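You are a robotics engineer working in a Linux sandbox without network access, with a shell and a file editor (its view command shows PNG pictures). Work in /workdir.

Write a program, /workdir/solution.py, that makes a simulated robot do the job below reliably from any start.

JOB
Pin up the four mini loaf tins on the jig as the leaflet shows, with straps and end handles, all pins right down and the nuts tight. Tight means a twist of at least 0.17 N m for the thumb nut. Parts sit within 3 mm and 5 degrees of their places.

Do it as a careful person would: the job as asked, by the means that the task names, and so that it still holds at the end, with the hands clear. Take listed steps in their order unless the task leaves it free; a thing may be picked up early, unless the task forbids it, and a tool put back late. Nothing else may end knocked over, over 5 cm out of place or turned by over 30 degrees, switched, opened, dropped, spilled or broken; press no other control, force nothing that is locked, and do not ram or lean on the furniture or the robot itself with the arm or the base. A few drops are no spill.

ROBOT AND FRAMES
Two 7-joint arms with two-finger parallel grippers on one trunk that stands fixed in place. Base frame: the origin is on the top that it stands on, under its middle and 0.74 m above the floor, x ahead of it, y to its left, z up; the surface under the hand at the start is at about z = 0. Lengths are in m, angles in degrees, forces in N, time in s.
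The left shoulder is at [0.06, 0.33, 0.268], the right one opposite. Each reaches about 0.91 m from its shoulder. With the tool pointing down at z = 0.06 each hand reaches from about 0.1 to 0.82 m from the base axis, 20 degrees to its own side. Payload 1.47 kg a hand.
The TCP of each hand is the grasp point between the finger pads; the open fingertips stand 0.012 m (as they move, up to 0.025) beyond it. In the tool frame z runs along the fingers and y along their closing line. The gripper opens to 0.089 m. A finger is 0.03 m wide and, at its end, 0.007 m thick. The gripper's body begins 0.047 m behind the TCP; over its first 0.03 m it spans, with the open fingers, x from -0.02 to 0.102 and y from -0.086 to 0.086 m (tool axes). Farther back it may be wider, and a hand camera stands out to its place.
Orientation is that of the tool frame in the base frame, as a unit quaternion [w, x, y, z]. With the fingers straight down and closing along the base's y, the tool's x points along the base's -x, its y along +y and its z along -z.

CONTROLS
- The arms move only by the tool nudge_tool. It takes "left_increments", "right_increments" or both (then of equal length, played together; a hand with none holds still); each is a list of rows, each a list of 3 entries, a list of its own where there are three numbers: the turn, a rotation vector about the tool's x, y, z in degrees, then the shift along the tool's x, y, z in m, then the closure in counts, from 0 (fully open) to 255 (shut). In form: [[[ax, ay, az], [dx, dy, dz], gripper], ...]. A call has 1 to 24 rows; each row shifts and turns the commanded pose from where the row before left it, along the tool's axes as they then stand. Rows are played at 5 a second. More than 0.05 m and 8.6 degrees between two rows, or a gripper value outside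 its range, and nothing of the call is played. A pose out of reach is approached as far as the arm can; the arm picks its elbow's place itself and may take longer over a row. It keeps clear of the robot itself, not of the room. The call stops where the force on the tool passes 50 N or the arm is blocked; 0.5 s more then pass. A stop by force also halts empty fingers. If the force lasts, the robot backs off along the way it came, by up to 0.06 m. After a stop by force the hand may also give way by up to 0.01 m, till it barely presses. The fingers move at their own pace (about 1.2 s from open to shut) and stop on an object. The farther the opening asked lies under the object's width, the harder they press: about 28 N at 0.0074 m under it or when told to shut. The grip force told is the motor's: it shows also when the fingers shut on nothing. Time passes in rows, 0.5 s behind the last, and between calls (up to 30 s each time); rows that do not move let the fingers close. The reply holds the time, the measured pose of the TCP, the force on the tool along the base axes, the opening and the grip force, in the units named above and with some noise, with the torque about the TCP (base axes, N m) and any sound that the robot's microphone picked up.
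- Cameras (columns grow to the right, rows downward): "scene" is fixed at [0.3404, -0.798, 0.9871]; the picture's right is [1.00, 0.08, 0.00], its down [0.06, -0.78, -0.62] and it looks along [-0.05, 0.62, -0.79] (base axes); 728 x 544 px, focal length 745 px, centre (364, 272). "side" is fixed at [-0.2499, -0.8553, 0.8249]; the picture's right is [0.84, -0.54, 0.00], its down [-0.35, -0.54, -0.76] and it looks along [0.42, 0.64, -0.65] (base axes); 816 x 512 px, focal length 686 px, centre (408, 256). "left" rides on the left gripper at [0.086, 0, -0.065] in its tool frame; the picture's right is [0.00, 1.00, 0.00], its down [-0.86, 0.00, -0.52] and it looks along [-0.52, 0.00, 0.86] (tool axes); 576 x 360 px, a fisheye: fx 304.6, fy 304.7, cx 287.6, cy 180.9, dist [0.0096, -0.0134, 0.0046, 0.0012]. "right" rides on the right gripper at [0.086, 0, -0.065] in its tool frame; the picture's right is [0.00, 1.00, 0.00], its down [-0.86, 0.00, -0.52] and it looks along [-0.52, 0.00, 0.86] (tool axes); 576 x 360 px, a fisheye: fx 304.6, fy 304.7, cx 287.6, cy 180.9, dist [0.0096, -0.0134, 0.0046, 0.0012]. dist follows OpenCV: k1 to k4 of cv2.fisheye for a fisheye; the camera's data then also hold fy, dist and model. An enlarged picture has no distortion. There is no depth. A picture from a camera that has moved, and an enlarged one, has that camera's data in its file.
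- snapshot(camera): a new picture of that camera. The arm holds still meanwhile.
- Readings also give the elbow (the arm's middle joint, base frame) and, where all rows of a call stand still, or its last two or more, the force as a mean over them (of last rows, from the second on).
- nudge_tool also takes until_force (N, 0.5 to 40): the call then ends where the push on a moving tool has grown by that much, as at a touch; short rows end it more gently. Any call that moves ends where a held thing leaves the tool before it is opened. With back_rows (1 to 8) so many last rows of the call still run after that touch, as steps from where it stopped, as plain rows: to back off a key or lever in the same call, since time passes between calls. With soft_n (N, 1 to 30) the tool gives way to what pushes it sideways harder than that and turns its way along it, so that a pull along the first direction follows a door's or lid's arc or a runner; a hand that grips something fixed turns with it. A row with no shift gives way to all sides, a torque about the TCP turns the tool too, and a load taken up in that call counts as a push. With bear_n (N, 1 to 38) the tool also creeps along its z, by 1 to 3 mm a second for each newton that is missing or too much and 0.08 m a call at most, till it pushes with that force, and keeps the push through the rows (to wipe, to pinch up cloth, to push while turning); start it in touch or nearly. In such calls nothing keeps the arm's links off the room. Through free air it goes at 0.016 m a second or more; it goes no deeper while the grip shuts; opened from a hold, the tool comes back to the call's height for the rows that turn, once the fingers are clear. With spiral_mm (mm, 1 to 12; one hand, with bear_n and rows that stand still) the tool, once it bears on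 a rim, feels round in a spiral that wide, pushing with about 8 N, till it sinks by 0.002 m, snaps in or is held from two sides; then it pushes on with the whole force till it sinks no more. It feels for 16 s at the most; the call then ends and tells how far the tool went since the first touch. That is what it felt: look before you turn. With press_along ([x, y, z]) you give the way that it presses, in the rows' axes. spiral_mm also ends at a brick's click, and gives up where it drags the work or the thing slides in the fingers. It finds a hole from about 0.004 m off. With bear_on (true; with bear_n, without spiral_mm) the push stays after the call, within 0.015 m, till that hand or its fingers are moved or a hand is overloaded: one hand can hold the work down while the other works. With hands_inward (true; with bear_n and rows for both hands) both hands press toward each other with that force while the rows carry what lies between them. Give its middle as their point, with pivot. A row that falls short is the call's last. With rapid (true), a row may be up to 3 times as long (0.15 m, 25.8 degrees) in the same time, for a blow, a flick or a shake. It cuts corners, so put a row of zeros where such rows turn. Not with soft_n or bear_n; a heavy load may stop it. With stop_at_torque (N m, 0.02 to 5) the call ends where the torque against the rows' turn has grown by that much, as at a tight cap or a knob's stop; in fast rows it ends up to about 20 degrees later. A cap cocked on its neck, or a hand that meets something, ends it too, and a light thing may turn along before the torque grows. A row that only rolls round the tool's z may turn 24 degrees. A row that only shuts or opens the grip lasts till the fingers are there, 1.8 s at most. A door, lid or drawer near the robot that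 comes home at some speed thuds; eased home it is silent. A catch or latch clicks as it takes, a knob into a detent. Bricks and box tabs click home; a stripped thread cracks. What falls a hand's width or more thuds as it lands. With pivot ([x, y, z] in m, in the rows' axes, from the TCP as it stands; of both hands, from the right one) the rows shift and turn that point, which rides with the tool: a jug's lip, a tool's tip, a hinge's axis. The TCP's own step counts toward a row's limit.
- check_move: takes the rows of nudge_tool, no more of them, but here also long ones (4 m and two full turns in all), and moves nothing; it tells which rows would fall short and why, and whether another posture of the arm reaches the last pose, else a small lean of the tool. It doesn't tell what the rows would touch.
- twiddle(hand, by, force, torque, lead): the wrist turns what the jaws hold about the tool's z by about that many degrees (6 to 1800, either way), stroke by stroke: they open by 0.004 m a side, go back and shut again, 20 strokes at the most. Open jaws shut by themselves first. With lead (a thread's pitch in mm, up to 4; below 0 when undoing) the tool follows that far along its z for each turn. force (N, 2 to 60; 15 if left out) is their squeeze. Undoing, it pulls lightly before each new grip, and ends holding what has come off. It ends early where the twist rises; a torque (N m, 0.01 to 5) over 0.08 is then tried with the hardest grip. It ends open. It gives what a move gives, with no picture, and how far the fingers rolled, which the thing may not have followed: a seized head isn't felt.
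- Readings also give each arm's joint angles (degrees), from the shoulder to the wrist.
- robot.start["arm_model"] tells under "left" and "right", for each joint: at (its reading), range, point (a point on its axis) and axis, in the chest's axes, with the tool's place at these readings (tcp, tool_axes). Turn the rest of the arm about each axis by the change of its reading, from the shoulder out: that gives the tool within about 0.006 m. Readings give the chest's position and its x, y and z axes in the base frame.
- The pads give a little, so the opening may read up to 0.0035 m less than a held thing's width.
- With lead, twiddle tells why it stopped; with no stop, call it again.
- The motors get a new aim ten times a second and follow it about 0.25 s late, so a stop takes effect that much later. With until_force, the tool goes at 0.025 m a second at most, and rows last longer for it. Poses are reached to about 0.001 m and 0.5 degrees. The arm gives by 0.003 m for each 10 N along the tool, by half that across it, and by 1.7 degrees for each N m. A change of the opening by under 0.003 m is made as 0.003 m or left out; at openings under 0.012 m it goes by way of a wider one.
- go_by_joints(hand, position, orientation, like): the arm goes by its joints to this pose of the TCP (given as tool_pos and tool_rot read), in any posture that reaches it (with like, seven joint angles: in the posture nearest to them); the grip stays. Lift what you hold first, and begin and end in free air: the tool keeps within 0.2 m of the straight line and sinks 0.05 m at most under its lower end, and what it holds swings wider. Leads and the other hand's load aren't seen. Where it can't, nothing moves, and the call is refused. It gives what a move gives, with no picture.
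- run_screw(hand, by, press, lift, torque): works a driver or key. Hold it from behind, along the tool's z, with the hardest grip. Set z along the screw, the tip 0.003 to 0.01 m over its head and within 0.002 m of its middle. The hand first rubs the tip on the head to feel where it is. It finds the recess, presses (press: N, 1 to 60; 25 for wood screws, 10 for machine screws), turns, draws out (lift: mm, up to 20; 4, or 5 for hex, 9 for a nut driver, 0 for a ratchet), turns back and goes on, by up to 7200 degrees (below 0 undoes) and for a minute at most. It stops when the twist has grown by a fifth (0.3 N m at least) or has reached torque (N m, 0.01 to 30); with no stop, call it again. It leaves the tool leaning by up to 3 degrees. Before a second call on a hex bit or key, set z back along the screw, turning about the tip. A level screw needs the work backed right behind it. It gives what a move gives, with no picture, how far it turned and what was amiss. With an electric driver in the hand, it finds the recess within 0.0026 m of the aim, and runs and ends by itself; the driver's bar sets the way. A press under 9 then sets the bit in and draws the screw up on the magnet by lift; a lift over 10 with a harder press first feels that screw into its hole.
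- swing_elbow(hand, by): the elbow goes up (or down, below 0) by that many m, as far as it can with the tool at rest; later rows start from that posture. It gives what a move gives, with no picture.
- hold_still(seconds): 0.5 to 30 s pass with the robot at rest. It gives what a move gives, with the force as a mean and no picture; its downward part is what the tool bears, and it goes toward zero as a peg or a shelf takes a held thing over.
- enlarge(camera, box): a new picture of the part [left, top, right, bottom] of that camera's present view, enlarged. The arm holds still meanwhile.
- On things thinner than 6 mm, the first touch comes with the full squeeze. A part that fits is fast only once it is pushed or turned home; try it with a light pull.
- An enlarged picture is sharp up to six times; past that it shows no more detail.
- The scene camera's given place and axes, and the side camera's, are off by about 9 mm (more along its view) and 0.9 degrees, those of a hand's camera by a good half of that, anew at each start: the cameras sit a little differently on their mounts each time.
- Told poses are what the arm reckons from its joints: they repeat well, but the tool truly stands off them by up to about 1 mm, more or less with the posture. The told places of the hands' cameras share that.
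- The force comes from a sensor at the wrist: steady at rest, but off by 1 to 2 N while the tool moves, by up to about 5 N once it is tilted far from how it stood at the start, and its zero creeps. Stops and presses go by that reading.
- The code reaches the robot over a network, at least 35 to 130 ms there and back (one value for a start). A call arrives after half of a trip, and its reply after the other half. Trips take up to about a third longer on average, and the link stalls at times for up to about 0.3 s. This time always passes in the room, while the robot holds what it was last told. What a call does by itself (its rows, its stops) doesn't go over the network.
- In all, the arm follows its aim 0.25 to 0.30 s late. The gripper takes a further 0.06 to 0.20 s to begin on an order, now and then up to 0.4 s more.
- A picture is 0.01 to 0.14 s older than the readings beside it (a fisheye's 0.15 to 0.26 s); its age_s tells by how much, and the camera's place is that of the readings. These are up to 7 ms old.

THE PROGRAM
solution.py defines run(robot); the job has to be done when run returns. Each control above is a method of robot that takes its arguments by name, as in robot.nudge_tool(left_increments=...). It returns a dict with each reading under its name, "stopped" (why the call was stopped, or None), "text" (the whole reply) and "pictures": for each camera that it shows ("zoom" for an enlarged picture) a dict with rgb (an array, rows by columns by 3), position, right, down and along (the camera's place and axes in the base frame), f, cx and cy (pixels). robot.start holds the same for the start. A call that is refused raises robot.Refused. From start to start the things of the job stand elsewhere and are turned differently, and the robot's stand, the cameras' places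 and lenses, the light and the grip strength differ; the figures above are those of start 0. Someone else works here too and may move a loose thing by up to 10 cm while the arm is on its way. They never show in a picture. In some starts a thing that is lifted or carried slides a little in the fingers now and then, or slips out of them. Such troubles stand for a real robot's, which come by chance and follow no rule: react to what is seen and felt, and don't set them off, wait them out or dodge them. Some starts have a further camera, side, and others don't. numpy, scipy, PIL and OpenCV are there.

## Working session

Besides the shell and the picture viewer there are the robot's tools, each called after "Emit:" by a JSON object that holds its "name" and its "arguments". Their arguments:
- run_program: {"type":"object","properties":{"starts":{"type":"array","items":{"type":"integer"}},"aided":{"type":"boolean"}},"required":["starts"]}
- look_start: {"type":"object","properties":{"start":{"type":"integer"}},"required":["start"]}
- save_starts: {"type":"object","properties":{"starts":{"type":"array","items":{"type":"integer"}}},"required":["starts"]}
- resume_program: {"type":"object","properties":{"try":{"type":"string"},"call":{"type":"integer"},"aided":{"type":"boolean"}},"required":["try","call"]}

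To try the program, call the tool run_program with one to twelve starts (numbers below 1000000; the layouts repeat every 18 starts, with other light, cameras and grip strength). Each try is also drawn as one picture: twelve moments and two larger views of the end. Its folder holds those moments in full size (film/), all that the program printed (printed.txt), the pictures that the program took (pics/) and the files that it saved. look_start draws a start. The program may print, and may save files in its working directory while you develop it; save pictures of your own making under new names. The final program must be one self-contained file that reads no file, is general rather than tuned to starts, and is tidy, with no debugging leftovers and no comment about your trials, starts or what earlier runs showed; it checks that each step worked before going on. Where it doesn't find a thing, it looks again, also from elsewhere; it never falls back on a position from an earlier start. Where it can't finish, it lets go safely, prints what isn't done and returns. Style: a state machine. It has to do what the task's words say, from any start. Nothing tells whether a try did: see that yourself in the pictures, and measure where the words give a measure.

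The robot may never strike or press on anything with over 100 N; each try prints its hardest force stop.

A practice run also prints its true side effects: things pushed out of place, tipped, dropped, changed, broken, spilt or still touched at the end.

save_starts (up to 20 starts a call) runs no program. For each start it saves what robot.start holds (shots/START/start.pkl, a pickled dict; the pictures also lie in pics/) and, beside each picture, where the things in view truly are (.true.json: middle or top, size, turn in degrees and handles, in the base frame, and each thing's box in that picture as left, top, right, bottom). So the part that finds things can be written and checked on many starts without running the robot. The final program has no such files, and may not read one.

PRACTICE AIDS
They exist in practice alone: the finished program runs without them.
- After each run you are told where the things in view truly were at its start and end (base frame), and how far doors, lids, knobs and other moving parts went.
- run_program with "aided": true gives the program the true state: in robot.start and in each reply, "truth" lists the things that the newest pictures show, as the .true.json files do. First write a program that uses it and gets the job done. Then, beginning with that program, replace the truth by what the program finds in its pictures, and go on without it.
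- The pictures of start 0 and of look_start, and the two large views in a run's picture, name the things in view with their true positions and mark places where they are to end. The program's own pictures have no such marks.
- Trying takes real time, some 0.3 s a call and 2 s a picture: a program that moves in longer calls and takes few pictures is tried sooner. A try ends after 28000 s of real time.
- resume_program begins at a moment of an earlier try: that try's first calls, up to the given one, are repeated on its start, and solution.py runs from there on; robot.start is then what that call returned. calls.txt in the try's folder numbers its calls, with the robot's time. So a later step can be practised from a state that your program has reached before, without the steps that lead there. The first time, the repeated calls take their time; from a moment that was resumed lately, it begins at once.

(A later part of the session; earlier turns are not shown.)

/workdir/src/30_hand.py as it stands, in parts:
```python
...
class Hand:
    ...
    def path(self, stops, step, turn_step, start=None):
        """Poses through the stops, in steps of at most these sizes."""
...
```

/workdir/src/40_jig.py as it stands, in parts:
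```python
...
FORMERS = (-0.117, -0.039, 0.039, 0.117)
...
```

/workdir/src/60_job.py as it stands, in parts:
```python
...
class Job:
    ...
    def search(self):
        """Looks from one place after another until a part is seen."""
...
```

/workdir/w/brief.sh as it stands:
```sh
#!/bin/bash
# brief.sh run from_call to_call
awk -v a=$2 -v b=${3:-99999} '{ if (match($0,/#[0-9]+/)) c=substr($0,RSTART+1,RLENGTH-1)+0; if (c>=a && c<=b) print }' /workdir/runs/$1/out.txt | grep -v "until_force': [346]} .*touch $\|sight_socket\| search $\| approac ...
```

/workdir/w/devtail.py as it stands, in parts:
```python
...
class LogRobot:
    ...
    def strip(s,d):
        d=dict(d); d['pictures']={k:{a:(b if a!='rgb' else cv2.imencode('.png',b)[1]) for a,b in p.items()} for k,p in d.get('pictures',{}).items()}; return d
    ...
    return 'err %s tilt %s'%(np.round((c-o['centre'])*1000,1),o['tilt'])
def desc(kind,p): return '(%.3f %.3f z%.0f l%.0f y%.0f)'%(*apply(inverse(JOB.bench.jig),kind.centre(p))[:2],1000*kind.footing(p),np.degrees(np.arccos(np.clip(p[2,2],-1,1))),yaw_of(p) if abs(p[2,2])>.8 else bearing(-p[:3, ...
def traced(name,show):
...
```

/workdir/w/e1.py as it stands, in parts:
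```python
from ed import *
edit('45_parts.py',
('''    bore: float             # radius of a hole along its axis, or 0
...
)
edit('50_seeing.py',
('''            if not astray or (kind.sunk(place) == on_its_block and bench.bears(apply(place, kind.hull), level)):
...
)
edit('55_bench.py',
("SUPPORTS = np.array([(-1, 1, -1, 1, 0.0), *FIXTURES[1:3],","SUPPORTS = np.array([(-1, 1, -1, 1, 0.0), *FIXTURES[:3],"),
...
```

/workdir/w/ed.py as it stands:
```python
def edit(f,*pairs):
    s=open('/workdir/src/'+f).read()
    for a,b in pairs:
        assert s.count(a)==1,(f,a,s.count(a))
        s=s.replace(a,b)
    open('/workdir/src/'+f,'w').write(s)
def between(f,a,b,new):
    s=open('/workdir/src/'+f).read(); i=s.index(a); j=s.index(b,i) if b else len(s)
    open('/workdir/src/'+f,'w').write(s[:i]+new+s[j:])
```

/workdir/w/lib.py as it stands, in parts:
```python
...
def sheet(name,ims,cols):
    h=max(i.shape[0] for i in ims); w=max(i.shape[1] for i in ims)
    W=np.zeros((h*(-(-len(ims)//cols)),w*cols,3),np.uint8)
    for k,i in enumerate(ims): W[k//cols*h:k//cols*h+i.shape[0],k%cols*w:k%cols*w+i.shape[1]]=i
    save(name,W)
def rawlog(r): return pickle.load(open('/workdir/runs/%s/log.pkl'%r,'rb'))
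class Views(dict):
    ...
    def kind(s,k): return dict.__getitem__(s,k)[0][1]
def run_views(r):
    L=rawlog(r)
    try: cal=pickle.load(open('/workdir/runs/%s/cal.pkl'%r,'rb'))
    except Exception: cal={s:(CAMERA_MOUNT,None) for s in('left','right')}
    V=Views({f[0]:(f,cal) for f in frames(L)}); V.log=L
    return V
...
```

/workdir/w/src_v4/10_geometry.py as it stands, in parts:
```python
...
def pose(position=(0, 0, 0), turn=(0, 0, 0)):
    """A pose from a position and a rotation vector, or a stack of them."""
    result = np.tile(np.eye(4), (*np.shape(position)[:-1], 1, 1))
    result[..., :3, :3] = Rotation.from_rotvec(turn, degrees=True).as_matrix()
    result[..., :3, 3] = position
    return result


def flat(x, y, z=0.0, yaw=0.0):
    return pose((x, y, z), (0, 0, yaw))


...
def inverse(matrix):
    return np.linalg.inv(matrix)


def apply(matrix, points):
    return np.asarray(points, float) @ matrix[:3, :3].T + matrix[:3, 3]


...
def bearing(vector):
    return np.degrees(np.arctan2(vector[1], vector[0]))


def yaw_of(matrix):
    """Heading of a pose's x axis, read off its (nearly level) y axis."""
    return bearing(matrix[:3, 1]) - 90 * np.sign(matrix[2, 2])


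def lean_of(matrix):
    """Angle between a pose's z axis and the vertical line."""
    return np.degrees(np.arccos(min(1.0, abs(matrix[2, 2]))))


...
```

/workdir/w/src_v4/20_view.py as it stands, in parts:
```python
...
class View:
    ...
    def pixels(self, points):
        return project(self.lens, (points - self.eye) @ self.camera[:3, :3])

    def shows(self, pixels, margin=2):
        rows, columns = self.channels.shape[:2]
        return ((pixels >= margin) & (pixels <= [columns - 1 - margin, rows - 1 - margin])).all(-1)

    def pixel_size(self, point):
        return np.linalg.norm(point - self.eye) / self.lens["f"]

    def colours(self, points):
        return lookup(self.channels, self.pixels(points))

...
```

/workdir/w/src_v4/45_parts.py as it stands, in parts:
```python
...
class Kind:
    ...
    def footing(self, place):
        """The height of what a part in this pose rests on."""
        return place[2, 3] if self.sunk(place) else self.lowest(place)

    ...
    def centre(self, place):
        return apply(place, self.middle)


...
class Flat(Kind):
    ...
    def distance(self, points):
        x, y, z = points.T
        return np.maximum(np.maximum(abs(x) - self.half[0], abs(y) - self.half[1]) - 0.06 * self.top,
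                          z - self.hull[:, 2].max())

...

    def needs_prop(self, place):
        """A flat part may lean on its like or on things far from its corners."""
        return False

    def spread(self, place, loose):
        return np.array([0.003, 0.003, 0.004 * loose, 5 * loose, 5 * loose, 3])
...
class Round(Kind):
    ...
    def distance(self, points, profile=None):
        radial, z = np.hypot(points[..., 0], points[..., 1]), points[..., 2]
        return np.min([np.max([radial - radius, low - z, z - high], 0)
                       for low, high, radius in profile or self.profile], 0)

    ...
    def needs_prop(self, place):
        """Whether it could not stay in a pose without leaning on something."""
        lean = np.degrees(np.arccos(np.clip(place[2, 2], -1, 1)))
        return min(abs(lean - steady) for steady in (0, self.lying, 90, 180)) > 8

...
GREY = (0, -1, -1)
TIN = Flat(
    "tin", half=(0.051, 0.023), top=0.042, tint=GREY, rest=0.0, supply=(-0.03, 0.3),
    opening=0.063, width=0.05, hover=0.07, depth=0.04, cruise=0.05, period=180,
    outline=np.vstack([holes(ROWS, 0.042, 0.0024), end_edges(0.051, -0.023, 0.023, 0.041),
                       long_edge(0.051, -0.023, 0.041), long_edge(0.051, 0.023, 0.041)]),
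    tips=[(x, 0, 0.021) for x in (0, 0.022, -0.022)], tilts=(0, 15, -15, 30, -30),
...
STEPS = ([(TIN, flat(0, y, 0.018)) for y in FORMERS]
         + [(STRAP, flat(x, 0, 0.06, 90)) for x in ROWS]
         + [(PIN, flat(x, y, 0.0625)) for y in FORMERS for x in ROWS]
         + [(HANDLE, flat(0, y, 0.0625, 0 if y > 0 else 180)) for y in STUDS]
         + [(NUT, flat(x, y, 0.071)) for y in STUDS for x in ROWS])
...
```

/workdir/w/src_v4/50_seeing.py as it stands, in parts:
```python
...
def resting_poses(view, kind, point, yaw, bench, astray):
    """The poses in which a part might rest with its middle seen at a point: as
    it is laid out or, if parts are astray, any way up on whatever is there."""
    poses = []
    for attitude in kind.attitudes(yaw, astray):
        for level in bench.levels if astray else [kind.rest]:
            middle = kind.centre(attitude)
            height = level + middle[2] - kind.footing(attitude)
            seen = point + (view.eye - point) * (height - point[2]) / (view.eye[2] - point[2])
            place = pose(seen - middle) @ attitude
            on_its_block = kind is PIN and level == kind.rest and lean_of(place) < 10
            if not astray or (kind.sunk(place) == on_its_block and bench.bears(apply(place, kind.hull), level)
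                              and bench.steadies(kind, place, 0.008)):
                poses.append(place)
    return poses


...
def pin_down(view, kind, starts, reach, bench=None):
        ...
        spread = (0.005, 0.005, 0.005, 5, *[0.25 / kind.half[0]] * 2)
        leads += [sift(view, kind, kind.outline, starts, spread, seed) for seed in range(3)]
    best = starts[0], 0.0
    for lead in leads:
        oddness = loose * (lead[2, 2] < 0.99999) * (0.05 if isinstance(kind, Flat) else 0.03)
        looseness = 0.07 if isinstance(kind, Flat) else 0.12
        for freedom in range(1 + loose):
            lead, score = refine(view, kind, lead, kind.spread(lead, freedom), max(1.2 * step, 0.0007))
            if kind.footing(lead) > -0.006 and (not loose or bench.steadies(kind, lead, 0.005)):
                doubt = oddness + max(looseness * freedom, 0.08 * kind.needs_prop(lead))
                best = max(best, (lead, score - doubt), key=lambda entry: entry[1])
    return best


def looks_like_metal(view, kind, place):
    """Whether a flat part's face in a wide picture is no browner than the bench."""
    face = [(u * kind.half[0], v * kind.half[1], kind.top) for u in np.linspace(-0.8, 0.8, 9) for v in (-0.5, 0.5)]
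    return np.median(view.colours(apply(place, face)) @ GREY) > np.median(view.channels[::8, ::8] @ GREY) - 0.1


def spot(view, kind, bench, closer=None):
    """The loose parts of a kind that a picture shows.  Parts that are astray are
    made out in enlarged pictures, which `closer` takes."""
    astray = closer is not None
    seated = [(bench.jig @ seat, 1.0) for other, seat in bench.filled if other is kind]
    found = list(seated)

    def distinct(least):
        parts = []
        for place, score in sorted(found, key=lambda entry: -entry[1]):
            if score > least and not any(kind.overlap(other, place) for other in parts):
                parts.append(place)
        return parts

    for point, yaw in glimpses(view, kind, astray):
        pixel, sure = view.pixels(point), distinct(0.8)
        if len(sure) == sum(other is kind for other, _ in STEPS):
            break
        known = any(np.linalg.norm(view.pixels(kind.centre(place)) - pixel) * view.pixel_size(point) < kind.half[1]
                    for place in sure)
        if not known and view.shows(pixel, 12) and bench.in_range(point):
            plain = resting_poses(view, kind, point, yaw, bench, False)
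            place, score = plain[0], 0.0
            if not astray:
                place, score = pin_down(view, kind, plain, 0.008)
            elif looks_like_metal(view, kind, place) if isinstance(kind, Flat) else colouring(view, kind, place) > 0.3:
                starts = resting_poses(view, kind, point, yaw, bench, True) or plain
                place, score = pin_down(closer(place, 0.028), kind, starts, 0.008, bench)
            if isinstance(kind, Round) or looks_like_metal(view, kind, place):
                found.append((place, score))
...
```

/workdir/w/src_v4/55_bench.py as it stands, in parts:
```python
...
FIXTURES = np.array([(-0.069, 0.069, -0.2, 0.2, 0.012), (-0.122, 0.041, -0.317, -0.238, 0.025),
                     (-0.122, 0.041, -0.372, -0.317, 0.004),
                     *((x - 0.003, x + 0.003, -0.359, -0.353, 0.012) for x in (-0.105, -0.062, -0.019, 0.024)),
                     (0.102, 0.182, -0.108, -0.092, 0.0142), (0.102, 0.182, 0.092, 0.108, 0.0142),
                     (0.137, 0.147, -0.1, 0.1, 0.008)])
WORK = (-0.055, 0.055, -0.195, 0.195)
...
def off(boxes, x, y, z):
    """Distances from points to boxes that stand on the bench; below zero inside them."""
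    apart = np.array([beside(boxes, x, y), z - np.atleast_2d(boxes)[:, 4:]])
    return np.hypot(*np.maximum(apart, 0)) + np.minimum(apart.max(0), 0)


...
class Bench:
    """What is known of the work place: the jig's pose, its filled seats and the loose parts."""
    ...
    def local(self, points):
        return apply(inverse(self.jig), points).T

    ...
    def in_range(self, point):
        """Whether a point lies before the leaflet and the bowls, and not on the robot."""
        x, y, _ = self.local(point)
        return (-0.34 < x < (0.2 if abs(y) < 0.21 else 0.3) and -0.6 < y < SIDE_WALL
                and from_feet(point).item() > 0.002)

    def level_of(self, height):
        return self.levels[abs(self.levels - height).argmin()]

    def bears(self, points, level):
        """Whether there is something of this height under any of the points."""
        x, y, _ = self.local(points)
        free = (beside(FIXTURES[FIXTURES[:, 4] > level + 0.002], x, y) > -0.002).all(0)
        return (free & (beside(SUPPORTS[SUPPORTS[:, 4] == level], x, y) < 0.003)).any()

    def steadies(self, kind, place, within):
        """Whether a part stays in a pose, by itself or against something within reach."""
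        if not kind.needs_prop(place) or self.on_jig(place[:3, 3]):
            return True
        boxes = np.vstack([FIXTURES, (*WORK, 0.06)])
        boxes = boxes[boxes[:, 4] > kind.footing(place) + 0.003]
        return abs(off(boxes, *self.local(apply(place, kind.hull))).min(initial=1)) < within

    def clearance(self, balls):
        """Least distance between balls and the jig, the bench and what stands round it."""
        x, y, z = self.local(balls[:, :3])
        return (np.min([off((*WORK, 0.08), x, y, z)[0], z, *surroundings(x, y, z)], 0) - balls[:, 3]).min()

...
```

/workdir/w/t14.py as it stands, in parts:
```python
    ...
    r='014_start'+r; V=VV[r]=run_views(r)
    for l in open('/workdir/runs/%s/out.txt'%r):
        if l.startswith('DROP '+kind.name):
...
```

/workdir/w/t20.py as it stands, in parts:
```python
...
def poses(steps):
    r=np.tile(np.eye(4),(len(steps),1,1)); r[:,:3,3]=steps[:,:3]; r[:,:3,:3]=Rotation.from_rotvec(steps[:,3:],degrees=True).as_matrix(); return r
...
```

```bash
cd /workdir; W=200 w/brief.sh 021_start22 190 650 | grep -v "touch_top\| check \| carry \|proud\|tighten\|in_grip 0.[7-9]\|look 0.9. d [^(]*$" | awk '/======== (6|7|8|9|10|11|12|13|14|15|16|17|18|19) /{print substr($0,1,50); next} {print}' | tail -n +8 | head -100
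```

```text
 295.8 #218 grasp left part (0.024 -0.255 z25 l0 y-225) facing -45 lean -0 cost 0.59 -> seat -45 0 
 319.4 #233 next_step ======== 8 pin [-0.032 -0.03
      #233 to_seat 116 errands [('l', 1.2), ('l', 1.2), ('l', 1.2)]
      #237 look 0.91 d [-0.3 -0.2 -0. ] (-0.105 -0.255 z25 l0 y0) 
 324.5 #238 grasp left part (-0.105 -0.255 z25 l0 y90) facing 270 lean 0 cost 1.20 -> seat -45 0 
 349.4 #253 next_step ======== 9 pin [ 0.032 -0.03
      #253 to_seat 93 errands [('l', 1.1), ('l', 1.1), ('l', 1.1)]
      #258 look 0.94 d [ 0.8 -0.4 -0. ] (0.025 -0.300 z25 l0 y-225) 
 356.3 #259 grasp left part (0.025 -0.300 z25 l0 y-225) facing -45 lean -0 cost 1.08 -> seat -0 0 
 380.5 #274 next_step ======== 10 pin [-0.032  0.0
      #274 to_seat 70 errands [('l', 1.9), ('l', 1.9), ('l', 1.9)]
      #278 look 0.89 d [ 0.6 -0.9 -0. ] (-0.018 -0.301 z25 l0 y-225) 
 385.6 #279 grasp left part (-0.018 -0.301 z25 l0 y-225) facing -45 lean -15 cost 1.87 -> seat -0 -15 
      #291 nudge_tool {'bear_n': 12, 'spiral_mm': 3.5} [0.2735, 0.2893, 0.0919] F [0.5, -0.6, 0.3] w 0.0135 row 2 (left): it sank and bears again, or is held from two sides ['the left tool went since 
 416.5 #297 next_step ======== 11 pin [0.032 0.039
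      #297 to_seat 47 errands [('l', 1.4), ('l', 1.4), ('l', 1.5)]
      #302 look 0.91 d [ 0.3 -0.3 -0. ] (-0.062 -0.300 z25 l0 y-225) 
 422.6 #303 grasp left part (-0.062 -0.300 z25 l0 y-225) facing -45 lean -0 cost 1.44 -> seat -0 -0 
 449.0 #319 next_step ======== 12 pin [-0.032  0.1
      #319 to_seat 24 errands [('l', 2.2), ('l', 2.2), ('l', 2.2)]
      #323 look 0.90 d [-0.5 -0.6 -0. ] (-0.105 -0.301 z25 l0 y90) 
 455.0 #324 grasp left part (-0.105 -0.301 z25 l0 y90) facing 270 lean -15 cost 2.22 -> seat -0 -15 
 482.0 #340 next_step ======== 13 pin [0.032 0.117
      #340 to_seat 0 errands []
      (2 no way)
      #348 to_lay_by 0 errands []
 482.0 #348 drag 
      #348 drags 240 errands [('l', 0.6), ('l', 0.6), ('l', 0.6)]
      #353 look 0.81 d [-0.2  0.1 -0. ] (-0.078 -0.155 z-0 l90 y169) 
 497.4 #357 recover !!!!!!!! the pin lay where it could not be gripped
      #366 spot (-0.036 -0.132 z78 l15 y-97) (-0.089 -0.161 z-0 l90 y169)
      #366 to_seat 24 errands [('l', -1.7), ('l', -1.7), ('l', -1.7)]
      #371 look 0.74 d [ 4.6  8.7 -1.8] (-0.027 -0.124 z57 l24 y-49) 
 508.7 #371 recover !!!!!!!! the pin lay otherwise than it had seemed
      #378 spot (-0.089 -0.161 z-0 l90 y168)
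      #378 to_seat 13 errands [('l', -1.5), ('l', -1.2), ('l', -1.2)]
      #382 look 0.50 d [-40.1  60.6 -54.4] (-0.068 -0.069 z8 l51 y104) 
 518.1 #382 recover !!!!!!!! the pin was no longer where it had been seen
      #389 spot (-0.089 -0.161 z-0 l90 y170)
      #389 to_seat 0 errands []
      (3 no way)
      #397 to_lay_by 4 errands [('l', 0.7), ('l', 1.4), ('l', 4.1)]
      #401 look 0.86 d [0.4 0.4 0. ] (-0.089 -0.160 z0 l90 y170) 
 534.1 #402 grasp left part (-0.089 -0.160 z0 l90 y170) facing 170 lean -0 cost 0.73 -> LAYBY [0.   0.39 0.01] -0 0 
 553.2 #409 lay_by 
 557.7 #411 recover !!!!!!!! the pin had to be gripped afresh
      #418 spot (-0.012 0.389 z-0 l90 y0)
      #418 to_seat 2 errands [('l', 3.7), ('l', 5.4)]
      (6 no way)
      #423 look 0.87 d [ 0.1  0.3 -0. ] (-0.012 0.389 z-0 l90 y0) 
 569.9 #424 grasp left part (-0.012 0.389 z-0 l90 y0) facing 0 lean 55 cost 3.69 -> seat -45 -35 
      (2 no way)
      FORCED DROP at [-0.0185  0.3186  0.0835] share 0.36
 580.5 #431 recover !!!!!!!! forced drop
      #441 spot (-0.070 0.342 z-0 l90 y158)
      #441 to_seat 2 errands [('l', 4.6), ('l', 5.7)]
      (5 no way)
      #446 look 0.88 d [-0.3  0.4 -0. ] (-0.070 0.342 z-0 l90 y156) 
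 599.3 #447 grasp left part (-0.070 0.342 z-0 l90 y156) facing 156 lean 55 cost 4.61 -> seat -45 -35 
      (1 no way)
 630.9 #464 next_step ======== 14 end handle [ 0. 
      #469 spot (0.174 -0.342 z-0 l0 y-164) (0.148 -0.266 z-0 l0 y-186)
      #469 to_seat 10 errands [('l', 0.7), ('l', 1.0), ('l', 1.4)]
 642.6 #474 grasp left part (0.147 -0.265 z-0 l0 y-186) facing -6 lean 0 cost 0.73 -> seat -0 0 
 645.8 #476 recover !!!!!!!! the fingers did not close on the end handle
      #486 spot (0.172 -0.341 z-0 l0 y-164) (0.127 -0.177 z-2 l5 y-147)
      #486 to_seat 10 errands [('l', 1.0), ('l', 1.0), ('l', 1.2)]
      #490 look 0.90 d [-0.5  1.  -1.4] (0.126 -0.176 z-1 l3 y-147) 
 664.9 #491 grasp left part (0.126 -0.176 z-1 l3 y-147) facing 213 lean 3 cost 0.98 -> seat 180 0 
      #503 look 0.59 d [-0. -0.  0.]  
 683.0 #503 next_step ======== 15 end handle [0.  
      #503 to_seat 5 errands [('l', 2.6), ('l', 3.0), ('l', 3.2)]
      #507 look 0.92 d [-1.   0.1  1.9] (0.171 -0.341 z0 l3 y-164) 
 688.5 #508 grasp left part (0.171 -0.341 z0 l3 y-164) facing 196 lean 3 cost 2.60 -> seat -0 0 
      #513 nudge_tool {} [0.4423, 0.0271, 0.0557] F [0.2, -0.4, 0.4] w 0.0 row 24 (left): the held thing left the tool 
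 700.2 #513 recover !!!!!!!!  row 24 (left hand): the held thing left the tool
      #522 spot (0.138 -0.256 z-0 l0 y0)
      #522 to_seat 4 errands [('l', 3.5), ('l', 3.6), ('l', 4.1)]
      #526 look 0.92 d [ 0.3 -0.  -1.2] (0.138 -0.256 z-3 l4 y0) 
 717.7 #527 grasp left part (0.138 -0.256 z-3 l4 y0) facing 180 lean -4 cost 3.45 -> seat 180 0 
      #541 look 0.57 d [ 0.4  0.1 -0. ]  
 743.8 #541 next_step ======== 16 thumb nut [-0.03
      #547 spot (-0.061 -0.355 z4 l0 y0) (0.024 -0.356 z4 l0 y0) (-0.019 -0.355 z4 l0 y0) (-0.104 -0.354 z4 l0 y0)
      #547 to_seat 96 errands [('l', 0.8), ('l', 0.8), ('l', 0.8)]
      #551 look 0.77 d [-0.   0.9 -0. ]  
 760.8 #552 grasp left part (0.024 -0.355 z4 l0 y-180) facing 0 lean -0 cost 0.79 -> seat -0 -0 
 782.7 #568 next_step ======== 17 thumb nut [ 0.03
      #568 to_seat 72 errands [('l', 0.8), ('l', 0.9), ('l', 1.1)]
      #572 look 0.81 d [ 0.7  0.3 -0. ]  
 786.8 #573 grasp left part (-0.019 -0.355 z4 l0 y-180) facing 0 lean -0 cost 0.84 -> seat -0 0 
 811.1 #590 next_step ======== 18 thumb nut [-0.03
      #590 to_seat 48 errands [('l', 2.7), ('l', 2.7), ('l', 2.8)]
      #594 look 0.78 d [-0.3  0.6 -0. ]  
 815.2 #595 grasp left part (-0.062 -0.355 z4 l0 y-180) facing 0 lean -15 cost 2.68 -> seat 90 -15 
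      #607 nudge_tool {'bear_n': 8, 'spiral_mm': 3.5} [0.2676, 0.4317, 0.1145] F [0.2, 0.0, 0.7] w 0.0248 row 2 (left): it sank and bears again, or is held from two sides ['the left tool went since th
 847.5 #614 next_step ======== 19 thumb nut [0.032
      #614 to_seat 24 errands [('l', 2.2), ('l', 2.3), ('l', 2.4)]
      #620 look 0.89 d [-1.1 -0.7 -0. ]  
 856.8 #621 grasp left part (-0.105 -0.355 z4 l0 y90) facing 270 lean -0 cost 2.20 -> seat -0 -0 
 885.7 #639 next_step 
```

```bash
cd /workdir/w; cat > q7.py <<'E'
from lib import *
V=run_views('021_start20')
snaps=[k for k in V if V.kind(k)=='snapshot']; print(snaps)
ims=[cv2.resize(V[k][0].lens['rgb'],None,fx=1.1,fy=1.1) for k in snaps if 76<k<260][:8]
sheet('/workdir/w/o1.png',ims,2)
E
python3 q7.py
```

```text
[6, 49, 81, 150, 172, 190, 211, 231, 256, 270, 292, 312, 337, 357, 378, 403, 422, 443, 460, 477, 497, 516, 537, 563, 584, 596]
```

View /workdir/w/o1.png

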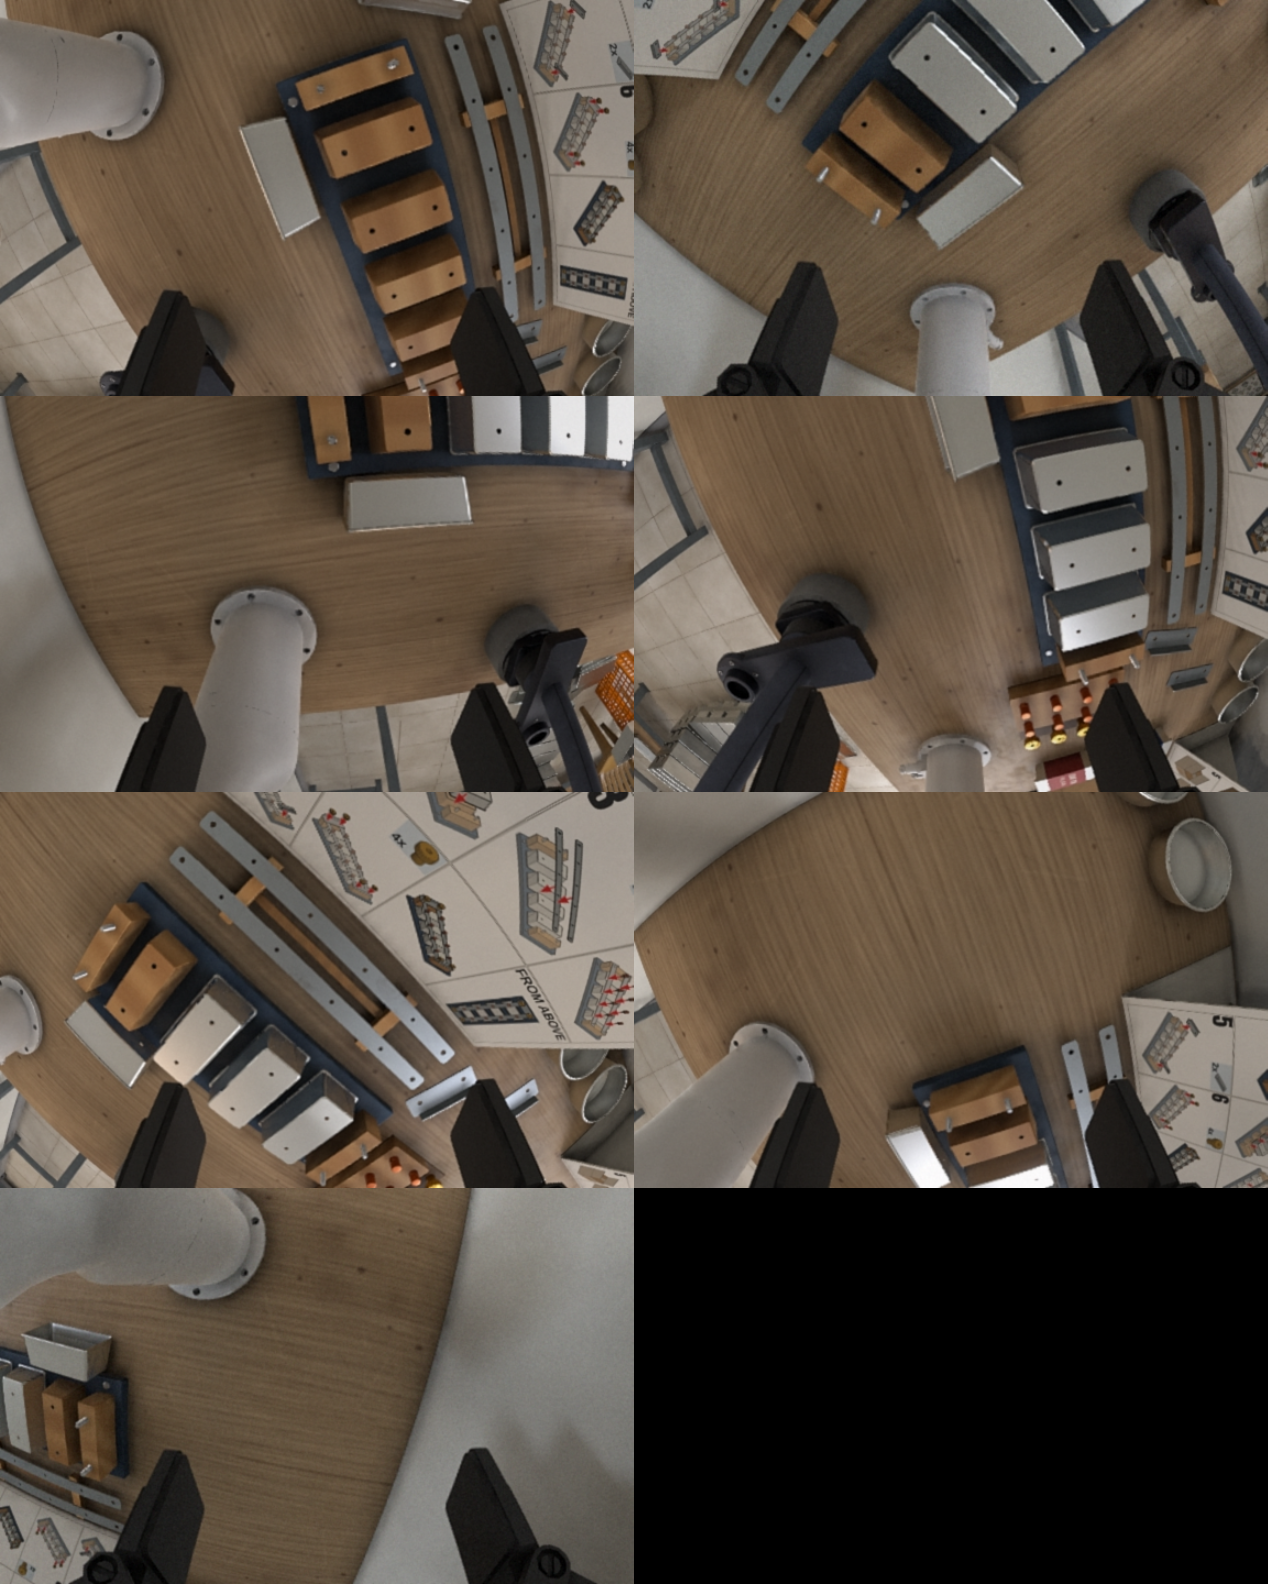

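```bash
cd /workdir/w; cat > q8.py <<'E'
from lib import *
import sys
L=rawlog(sys.argv[1]); i=int(sys.argv[2]); s='left' if 'left_increments' in L[i][1] else 'right'
d=next(L[j][2] for j in range(i-1,0,-1) if s+'_tool_pos' in L[j][2])
w,x,y,z=d[s+'_tool_rot']; P=pose(d[s+'_tool_pos'],Rotation.from_quat([x,y,z,w]).as_rotvec(degrees=True))
print(np.round(P[:3,3],3),round(yaw_of(P)),round(lean_of(P)))
for r in L[i][1][s+'_increments']:
    P=P@pose(r[1],r[0]); print(np.round(P[:3,3],3),round(yaw_of(P)),round(lean_of(P)))
E
python3 q8.py 021_start20 73 | head -26; grep -n "no way" ../runs/021_start20/out.txt | sed -n 10,16p
```

```text
[0.135 0.204 0.098] 245 30
[0.156 0.199 0.1  ] 237 30
[0.176 0.192 0.101] 229 30
[0.194 0.184 0.102] 221 30
[0.21  0.174 0.104] 213 30
[0.225 0.163 0.105] 205 30
[0.237 0.151 0.107] 197 30
[0.247 0.138 0.108] 190 30
[0.255 0.124 0.11 ] 182 30
[0.26  0.111 0.111] 174 30
[0.263 0.098 0.113] 166 30
[0.264 0.085 0.114] 158 30
[0.262 0.073 0.116] 150 30
[0.259 0.063 0.117] 142 30
[0.253 0.054 0.118] 134 30
[0.246 0.046 0.12 ] 126 30
[0.237 0.041 0.121] 118 30
[0.227 0.037 0.123] 110 30
[0.217 0.036 0.124] 103 30
[0.206 0.037 0.126] 95 30
[0.194 0.041 0.127] 87 30
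[0.183 0.047 0.129] 79 30
[0.173 0.055 0.13 ] 71 30
[0.163 0.065 0.132] 63 30
[0.154 0.078 0.133] 55 30
19:         no way (arm) way_in r [0.13 0.19 0.05] f65 l-15
20:         no way (arm) <genexpr> r [ 0.29 -0.07  0.07] f180 l-30
21:         no way (arm) <genexpr> r [ 0.29 -0.07  0.07] f180 l-30
22:         no way (arm) <genexpr> r [ 0.29 -0.07  0.07] f180 l-30
51:         no way (room) <genexpr> l [0.3  0.09 0.07] f-0 l-15
55:         no way (room) carry l [0.3  0.09 0.11] f0 l-15
75:         no way (room) travel l [0.21 0.48 0.26] f12 l0
```

```bash
cd /workdir/w; cat >> lib.py <<'E'
def desc(bench,kind,p): return '(%.3f %.3f z%.0f l%.0f y%.0f)'%(*apply(inverse(bench.jig),kind.centre(p))[:2],1000*kind.footing(p),np.degrees(np.arccos(np.clip(p[2,2],-1,1))),yaw_of(p) if abs(p[2,2])>.8 else bearing(-p[:3,2]))
def replay_closer(V,k):
    ks=[]; j=k+1
    while j in V and V.kind(j)=='enlarge': ks.append(j); j+=1
    views=[V[j][0] for j in ks]; wide=V[k][0]
    def closer(place,reach):
        def offc(v): 
            h,w=v.channels.shape[:2]; return np.abs((v.pixels(place[:3,3])-(w/2,h/2))/(w,h)).max()
        best=min(views,key=offc,default=None)
        return best if best is not None and offc(best)<0.3 else wide
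    return closer
def astray_searches(run):
    import re
    out=[]; n=0; V=run_views(run); snaps=[k for k in V if V.kind(k)=='snapshot']
    for l in open('/workdir/runs/%s/out.txt'%run):
        m=re.search(r'======== (\d+) ',l)
        if m: n=int(m.group(1))
        m=re.match(r'\s+#(\d+) spot(.*)',l)
        if m:
            k=max(s for s in snaps if s<=int(m.group(1)))
            if k<int(m.group(1)): out.append((k,n,m.group(2).strip()))
    return V,out
E
cat > q9.py <<'E'
from lib import *
V,S=astray_searches('021_start20')
for k,n,old in S:
    if not old: continue
    view,jig=V[k][:2]; b=Bench(); b.jig=jig; b.filled=STEPS[:n]
    for p in spot(view,TIN,b,replay_closer(V,k)):
        face=[(u*TIN.half[0],v*TIN.half[1],TIN.top) for u in np.linspace(-0.8,0.8,9) for v in(-0.5,0.5)]
        print(k,desc(b,TIN,p),np.round(view.colours(apply(p,face))@GREY,2),np.median(view.channels[::8,::8]@GREY))
for k,n,old in S[:8]:
    view,jig=V[k][:2]
    r=[]
    for y in FORMERS:
        p=jig@flat(0,y,0.018); face=[(u*TIN.half[0],v*TIN.half[1],TIN.top) for u in np.linspace(-0.8,0.8,9) for v in(-0.5,0.5)]
        r.append(np.median(view.colours(apply(p,face))@GREY) if view.shows(view.pixels(p[:3,3])) else np.nan)
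    print(k,np.round(r,2),np.percentile(view.channels[::8,::8]@GREY,[10,25,50,75,90]))
E
python3 q9.py
```

```text
231 (0.000 0.118 z6 l13 y-191) [-0.5  -0.47 -0.49 -0.47 -0.49 -0.47 -0.49 -0.47 -0.49 -0.49 -0.51 -0.48 -0.5  -0.49 -0.52 -0.49 -0.53 -0.49] -0.40546512603759766
378 (-0.000 0.115 z2 l13 y-192) [-0.5  -0.47 -0.47 -0.46 -0.49 -0.47 -0.48 -0.48 -0.5  -0.48 -0.51 -0.48 -0.5  -0.47 -0.52 -0.48 -0.52 -0.49] -0.40546512603759766
537 (0.000 0.116 z4 l13 y-190) [-0.49 -0.46 -0.47 -0.46 -0.48 -0.46 -0.49 -0.47 -0.5  -0.48 -0.51 -0.49 -0.5  -0.48 -0.51 -0.48 -0.52 -0.49] -0.40546512603759766
81 [-0.45 -0.57 -0.65 -0.71] [-0.5015 -0.4429 -0.3237 -0.1127 -0.0439]
150 [  nan -0.05 -0.05 -0.69] [-0.4238 -0.3962 -0.321  -0.0397  0.0091]
172 [-0.  0. nan nan] [-0.4647 -0.4407 -0.3589 -0.1005 -0.0426]
190 [-0.01 -0.05 -0.09   nan] [-0.4631 -0.4114 -0.1928 -0.0953  0.0097]
211 [-0.06 -0.11 -0.15 -0.71] [-0.4589 -0.4089 -0.146  -0.1016 -0.0085]
231 [  nan   nan  0.   -0.47] [-0.4636 -0.4418 -0.4055 -0.1236 -0.092 ]
256 [  nan -0.02 -0.04 -0.61] [-0.4287 -0.4003 -0.1107 -0.05   -0.0255]
270 [ 0.02 -0.04 -0.07 -0.68] [-0.4314 -0.3956 -0.2576 -0.0445  0.0247]
```

```bash
cd /workdir/w; cat > q10.py <<'E'
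from lib import *
import re,glob,os
for run in sorted(os.path.basename(os.path.dirname(f)) for f in glob.glob('/workdir/runs/0[12][0156789]_*/log.pkl') if os.path.basename(os.path.dirname(f))>='015'):
    try: V=run_views(run)
    except Exception as e: continue
    snaps=[k for k in V if V.kind(k)=='snapshot']; kind=None; res=[]
    for l in open('/workdir/runs/%s/out.txt'%run):
        m=re.search(r'======== (\d+) ',l)
        if m: kind=STEPS[int(m.group(1))][0]
        m=re.match(r'\s+#(\d+) spot(.*)',l)
        if m and isinstance(kind,Flat):
            k=max(s for s in snaps if s<=int(m.group(1))); view,jig=V[k][:2]
            if jig is None: continue
            for x,y,z,le,ya in re.findall(r'\((\S+) (\S+) z(\S+) l(\S+) y(\S+)\)',m.group(2)):
                p=jig@flat(float(x),float(y),float(z)/1000)@flat(0,0,0,float(ya))
                face=[(u*kind.half[0],v*kind.half[1],kind.top) for u in np.linspace(-0.8,0.8,9) for v in(-0.5,0.5)]
                g=np.median(view.colours(apply(p,face))@GREY); q=np.percentile(view.channels[::8,::8]@GREY,25)
                res.append('%s%.2f'%(kind.name[0],g-q))
    print(run,' '.join(res))
E
python3 q10.py
```

```text
015_start1 t0.35 t0.32 t0.36 t0.30 t0.39 t0.37 t0.33 t0.40 t0.33 t-0.30 t0.38 t-0.28 t0.38 t0.38 t0.35 t0.28 t0.39 t0.35 t0.33 t0.26 t0.34 t0.29 t0.34 t0.39 t0.37 t0.34 t0.38 t-0.28 t0.39 t0.39 t-0.29 t0.39 t-0.28 t0.38 t-0.29 t0.39 t0.39 t-0.28 t0.39 t0.39 t-0.28 t0.39 t0.38 t0.39 t0.29 t0.39 t0.37 t0.33 t0.25 t0.34 t0.34 t0.34 t0.40 t0.37 t0.33 t0.37 t0.29 t0.29 t-0.29 t0.39 t0.39 t-0.28 t0.39 t-0.27
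015_start11 t0.33 t0.32 t0.34 t0.23 s0.39 s0.41 s0.41 s0.42 s0.43 s0.42 s0.42 s0.43 s0.42 s0.42 s0.43 s0.42 s0.41 s0.42 s0.42 s0.42 s0.41 s0.42 s0.42
015_start12 t0.38 t0.35 t0.35 t0.36 t0.37 t0.35 t0.39 t0.40 t0.40 t-0.02 t0.07 t0.11 t0.39 t0.37 s0.44 s0.43
015_start13 t0.32 t0.36 t0.37 t0.30 s0.43 s0.42 s0.44 s0.44 s0.41 s0.44 s0.40 s0.43 s0.43 s0.39 s0.40 s0.43 s0.40 s0.43 s0.41 s0.42 s0.40 s0.43 s0.40 s0.43 s0.43 s0.41 s0.43 s0.41 s0.43 s0.41 s0.44 s0.41 s0.43 s0.41 s0.44 s0.40
015_start15 t0.35 t0.34 t0.35 t0.35 s0.42 s0.42 s0.40 s0.41 s0.42 s0.42 s0.41 s0.42 s0.41 s0.43 s0.42 s0.43 s0.43 s0.42 s0.40 s0.41 s0.41 s0.41 s0.43 s0.42 s0.43 s0.43 s0.42 s0.41 s0.41 s0.41 s0.42 s0.42 s0.41 s0.41 s0.42 s0.42
015_start2 t0.37 t0.35 t0.35 t0.37 s0.40 s0.40
015_start6 t0.39 t0.31 t0.30 t0.25 t0.38 t0.33 t0.36 t-0.17 t0.38 s0.42 s0.42 s0.42 s0.42 s0.43 s0.45 s0.42 s0.43 s0.42 s0.42 s0.42 s0.41 s0.42 s0.43 s0.43 s0.44 s0.43
015_start7 t0.36 t0.33 t0.36 t0.37 s0.43 s0.43 s0.42
016_start1 t0.35 t0.33 t0.36 t0.37 t0.34 t0.38 t0.24 t0.34 t0.28 t0.29 t0.25 t0.29 t0.38 t0.29 t0.39 t0.26 t0.31 t0.21 t0.03 t0.25 t0.29 t0.29 t0.28 t0.39 t0.30 t0.38 t0.32 t0.33 t0.29 t0.33 t0.15 t0.34 t0.35 t0.39 t0.39 t0.36 t0.34 t0.35 t0.28 t0.16
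016_start12 t0.38 t0.35 t0.35 t0.38 t0.39 t0.38 t0.39 t0.46 t0.36 t0.42 t0.42 t0.46 t0.20 t0.36 t0.36 t0.34 t0.24 t0.45 t0.47 t0.39 t0.38 t0.41 t0.41 t0.29 t0.42 t0.47 t0.46 t0.45
016_start13 t0.36 t0.32 t0.37 t0.30 t0.36 t0.31 s0.43 s0.42 s0.45 s0.43 s0.35 s0.45 s0.43 s0.43 s0.42
016_start2 t0.37 t0.35 t0.35 t0.37 s0.40 s0.40 s0.41
018_start1 t0.34 t0.35 t0.33 t0.37 t0.37 t0.28 t0.38 t0.35 s0.40 s0.40
018_start12 t0.38 t0.36 t0.35 t0.37 t0.32 s0.43 s0.44 e0.47 e0.49
019_start1 t0.34 t0.35 t0.33 t0.37 t0.35 t0.38 t0.28 t0.34 s0.40 s0.41
019_start11 t0.32 t0.34 t0.33 t0.23 s0.39 s0.41
020_start1 t0.34 t0.36 t0.33 t0.35 t0.34 t0.35 t0.29 t0.34 s0.42 s0.41 s0.41 s0.41
020_start11 t0.33 t0.32 t0.35 t0.23 s0.41 s0.39 e0.42 e0.39 e0.41 e0.53 e0.08
021_start1 t0.34 t0.35 t0.33 t0.28 t0.34 s0.40 s0.41 e0.43 e0.46
021_start20 t0.36 t0.34 t0.34 t0.38 t-0.05 t-0.06 t-0.06
021_start21 t0.36 t0.34 t0.32 t0.32 s0.43 s0.42 e0.45 e0.45
021_start22 t0.39 t0.33 t0.31 t0.32 t0.37 s0.41 s0.42 e0.43 e0.42 e0.43 e0.43 e0.44
```

```bash
cd /workdir/w; python3 - <<'E'
from ed import *
edit('50_seeing.py',
('''    """Whether a flat part's face in a wide picture is no browner than the bench."""''','''    """Whether a flat part's face in a wide picture is greyer than the bench."""'''),
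("""    return np.median(view.colours(apply(place, face)) @ GREY) > np.median(view.channels[::8, ::8] @ GREY) - 0.1
""","""    wood = np.percentile(view.channels[::8, ::8] @ GREY, 25)
    return np.median(view.colours(apply(place, face)) @ GREY) > wood + 0.14


def in_line(view, kind, places, point):
    \"\"\"Whether the line of sight to a point meets a part in any of these poses.\"\"\"
    ray = (point - view.eye) / np.linalg.norm(point - view.eye)
    for place in places:
        reach = (kind.centre(place) - view.eye) @ ray + np.linspace(-0.03, 0.03, 41) * isinstance(kind, Round)
        if kind.distance(apply(inverse(place), view.eye + reach[:, None] * ray)).min() < 0.002:
            return True
    return False
"""),
("""    seated = [(bench.jig @ seat, 1.0) for other, seat in bench.filled if other is kind]
    found = list(seated)
""","""    seated = bench.seated(kind)
    found = [(place, 1.0) for place in seated]
"""),
("""        pixel, sure = view.pixels(point), distinct(0.8)
""","""        sure = distinct(0.8)
"""),
("""        known = any(np.linalg.norm(view.pixels(kind.centre(place)) - pixel) * view.pixel_size(point) < kind.half[1]
                    for place in sure)
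        if not known and view.shows(pixel, 12) and bench.in_range(point):
""","""        if view.shows(view.pixels(point), 12) and bench.in_range(point) and not in_line(view, kind, sure, point):
"""),
("""            if kind.footing(lead) > -0.006 and (not loose or bench.steadies(kind, lead, 0.005)):
""","""            if not loose or (bench.holds_up(kind, lead, 0.005)
                             and not (isinstance(kind, Round) and in_line(view, kind, bench.seated(kind), kind.centre(lead)))):
"""),
("""and bench.bears(apply(place, kind.hull), level)
                              and bench.steadies(kind, place, 0.008)):""","""and bench.bears(apply(place, kind.hull), level)
                              and bench.holds_up(kind, place, 0.008)):"""))
between('55_bench.py','    def steadies(','    def clearance(','''    def holds_up(self, kind, place, within):
        """Whether a part can rest in a pose: on something and, if need be, against something."""
        footing, hull = kind.footing(place), apply(place, kind.hull)
        if isinstance(kind, Flat):      # it may lie on its like
            return footing > -within
        if not any(self.bears(hull, level) for level in self.levels if abs(level - footing) < within):
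            return False
        boxes = np.vstack([FIXTURES, (*WORK, 0.06)])
        props = off(boxes[boxes[:, 4] > footing + 0.006], *self.local(hull))
        return not kind.needs_prop(place) or props.min(initial=1) < within

''')
edit('55_bench.py',("""    def level_of(self""","""    def seated(self, kind):
        return [self.jig @ seat for other, seat in self.filled if other is kind]

    def level_of(self"""))
edit('45_parts.py',("""    def needs_prop(self, place):
        \"\"\"A flat part may lean on its like or on things far from its corners.\"\"\"
        return False

""",""))
edit('50_seeing.py',("""                doubt = oddness + max(looseness * freedom, 0.08 * kind.needs_prop(lead))
""","""                doubt = oddness + max(looseness * freedom, 0.08 * (isinstance(kind, Round) and kind.needs_prop(lead)))
"""))
E
grep -n "def between" -A12 ed.py; cat > q11.py <<'E'
from lib import *
import time
from multiprocessing import Pool
def one(run):
    V,S=astray_searches(run); out=[]
    for k,n,old in S:
        kind=STEPS[n][0]
        if kind.name not in sys.argv[1]: continue
        view,jig=V[k][:2]; b=Bench(); b.jig=jig; b.filled=STEPS[:n]; t=time.time()
        r=spot(view,kind,b,replay_closer(V,k))
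        f=lambda s:' '.join(x for x in s.replace(') (',')|(').split('|') if 'z25 l0' not in x and 'z4 l0' not in x)
        out.append('%s #%d n%d %.0fs  %s\n         old %s'%(run,k,n,time.time()-t,f(' '.join(desc(b,kind,p) for p in r)),f(old)))
    return out
with Pool(2) as P:
    for o in P.imap(one,sys.argv[2:]): print('\n'.join(o))
E
timeout 550 python3 q11.py pin 021_start21 021_start22
```

```text
7:def between(f,a,b,new):
8-    s=open('/workdir/src/'+f).read(); i=s.index(a); j=s.index(b,i) if b else len(s)
9-    open('/workdir/src/'+f,'w').write(s[:i]+new+s[j:])
021_start21 #216 n8 2s  (0.080 -0.037 z-0 l90 y-0)
         old (0.080 -0.037 z-0 l90 y-0)
021_start21 #285 n10 2s  (-0.106 -0.299 z5 l43 y-82)
         old (-0.041 -0.109 z59 l27 y-237)
021_start21 #301 n10 2s  
         old (0.023 -0.049 z61 l29 y-143)
021_start21 #317 n10 1s  (0.080 -0.037 z-0 l90 y-1)
         old (0.042 -0.107 z77 l14 y48) (0.080 -0.037 z-0 l90 y-1) (-0.014 -0.037 z78 l17 y1)
021_start21 #356 n11 1s  (0.080 -0.037 z-0 l90 y-0)
         old (0.042 -0.107 z59 l22 y48) (0.080 -0.037 z-0 l90 y-0)
021_start21 #372 n11 4s  
         old (0.024 -0.048 z60 l29 y-122)
021_start21 #388 n11 1s  (0.080 -0.037 z-0 l90 y-0)
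         old (0.041 -0.107 z77 l14 y48) (0.080 -0.037 z-0 l90 y-0)
021_start21 #405 n11 3s  (0.080 -0.037 z-0 l90 y-0)
         old (0.080 -0.037 z-0 l90 y-0) (0.043 -0.116 z60 l25 y1) (0.043 -0.046 z60 l28 y-25)
021_start21 #425 n11 1s  (0.080 -0.037 z-0 l90 y-0)
         old (0.042 -0.107 z77 l14 y48) (0.080 -0.037 z-0 l90 y-0)
021_start21 #440 n11 1s  (0.079 -0.037 z-0 l90 y-1)
         old (0.042 -0.107 z77 l14 y48) (0.079 -0.037 z-0 l90 y-1)
021_start21 #455 n11 1s  (0.080 -0.037 z-0 l90 y-0)
         old (0.080 -0.037 z-0 l90 y-0)
021_start21 #475 n11 4s  (0.080 -0.037 z-0 l90 y-0)
         old (0.043 -0.047 z77 l13 y-25) (0.080 -0.037 z-0 l90 y-0)
021_start21 #494 n11 1s  (0.080 -0.038 z-0 l90 y0)
         old (0.042 -0.107 z77 l14 y48) (0.080 -0.038 z-0 l90 y0)
021_start21 #510 n11 4s  (0.080 -0.037 z-0 l90 y-0)
         old (0.080 -0.037 z-0 l90 y-0) (0.043 -0.116 z60 l25 y1) (0.043 -0.046 z61 l29 y-25)
021_start21 #539 n11 1s  (0.080 -0.037 z-0 l90 y-0)
         old (0.041 -0.108 z75 l13 y48) (0.080 -0.037 z-0 l90 y-0)
021_start21 #555 n11 6s  (0.080 -0.037 z-0 l90 y-0)
         old (0.080 -0.037 z-0 l90 y-0) (0.043 -0.046 z60 l28 y-45)
021_start21 #574 n11 1s  (0.080 -0.037 z-0 l90 y-1)
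         old (0.080 -0.037 z-0 l90 y-1) (0.043 -0.107 z77 l14 y47)
021_start21 #591 n11 4s  (0.080 -0.037 z-0 l90 y-1)
         old (0.044 -0.047 z77 l14 y-25) (0.080 -0.037 z-0 l90 y-1) (0.043 -0.117 z60 l25 y-0)
021_start21 #609 n11 1s  (0.080 -0.038 z-0 l90 y-0)
         old (0.043 -0.107 z77 l15 y48) (0.080 -0.038 z-0 l90 y-0)
021_start22 #185 n6 7s  (-0.078 -0.155 z-0 l90 y168)
         old (-0.078 -0.155 z-0 l90 y168)
021_start22 #364 n13 4s  (-0.089 -0.161 z-0 l90 y169)
         old (-0.036 -0.132 z78 l15 y-97) (-0.089 -0.161 z-0 l90 y169)
021_start22 #377 n13 1s  (-0.089 -0.161 z-0 l90 y168)
         old (-0.089 -0.161 z-0 l90 y168)
021_start22 #388 n13 1s  (-0.089 -0.161 z-0 l90 y170)
         old (-0.089 -0.161 z-0 l90 y170)
021_start22 #417 n13 1s  (-0.012 0.389 z-0 l90 y0)
         old (-0.012 0.389 z-0 l90 y0)
021_start22 #440 n13 1s  (-0.070 0.342 z-0 l90 y158)
         old (-0.070 0.342 z-0 l90 y158)
```

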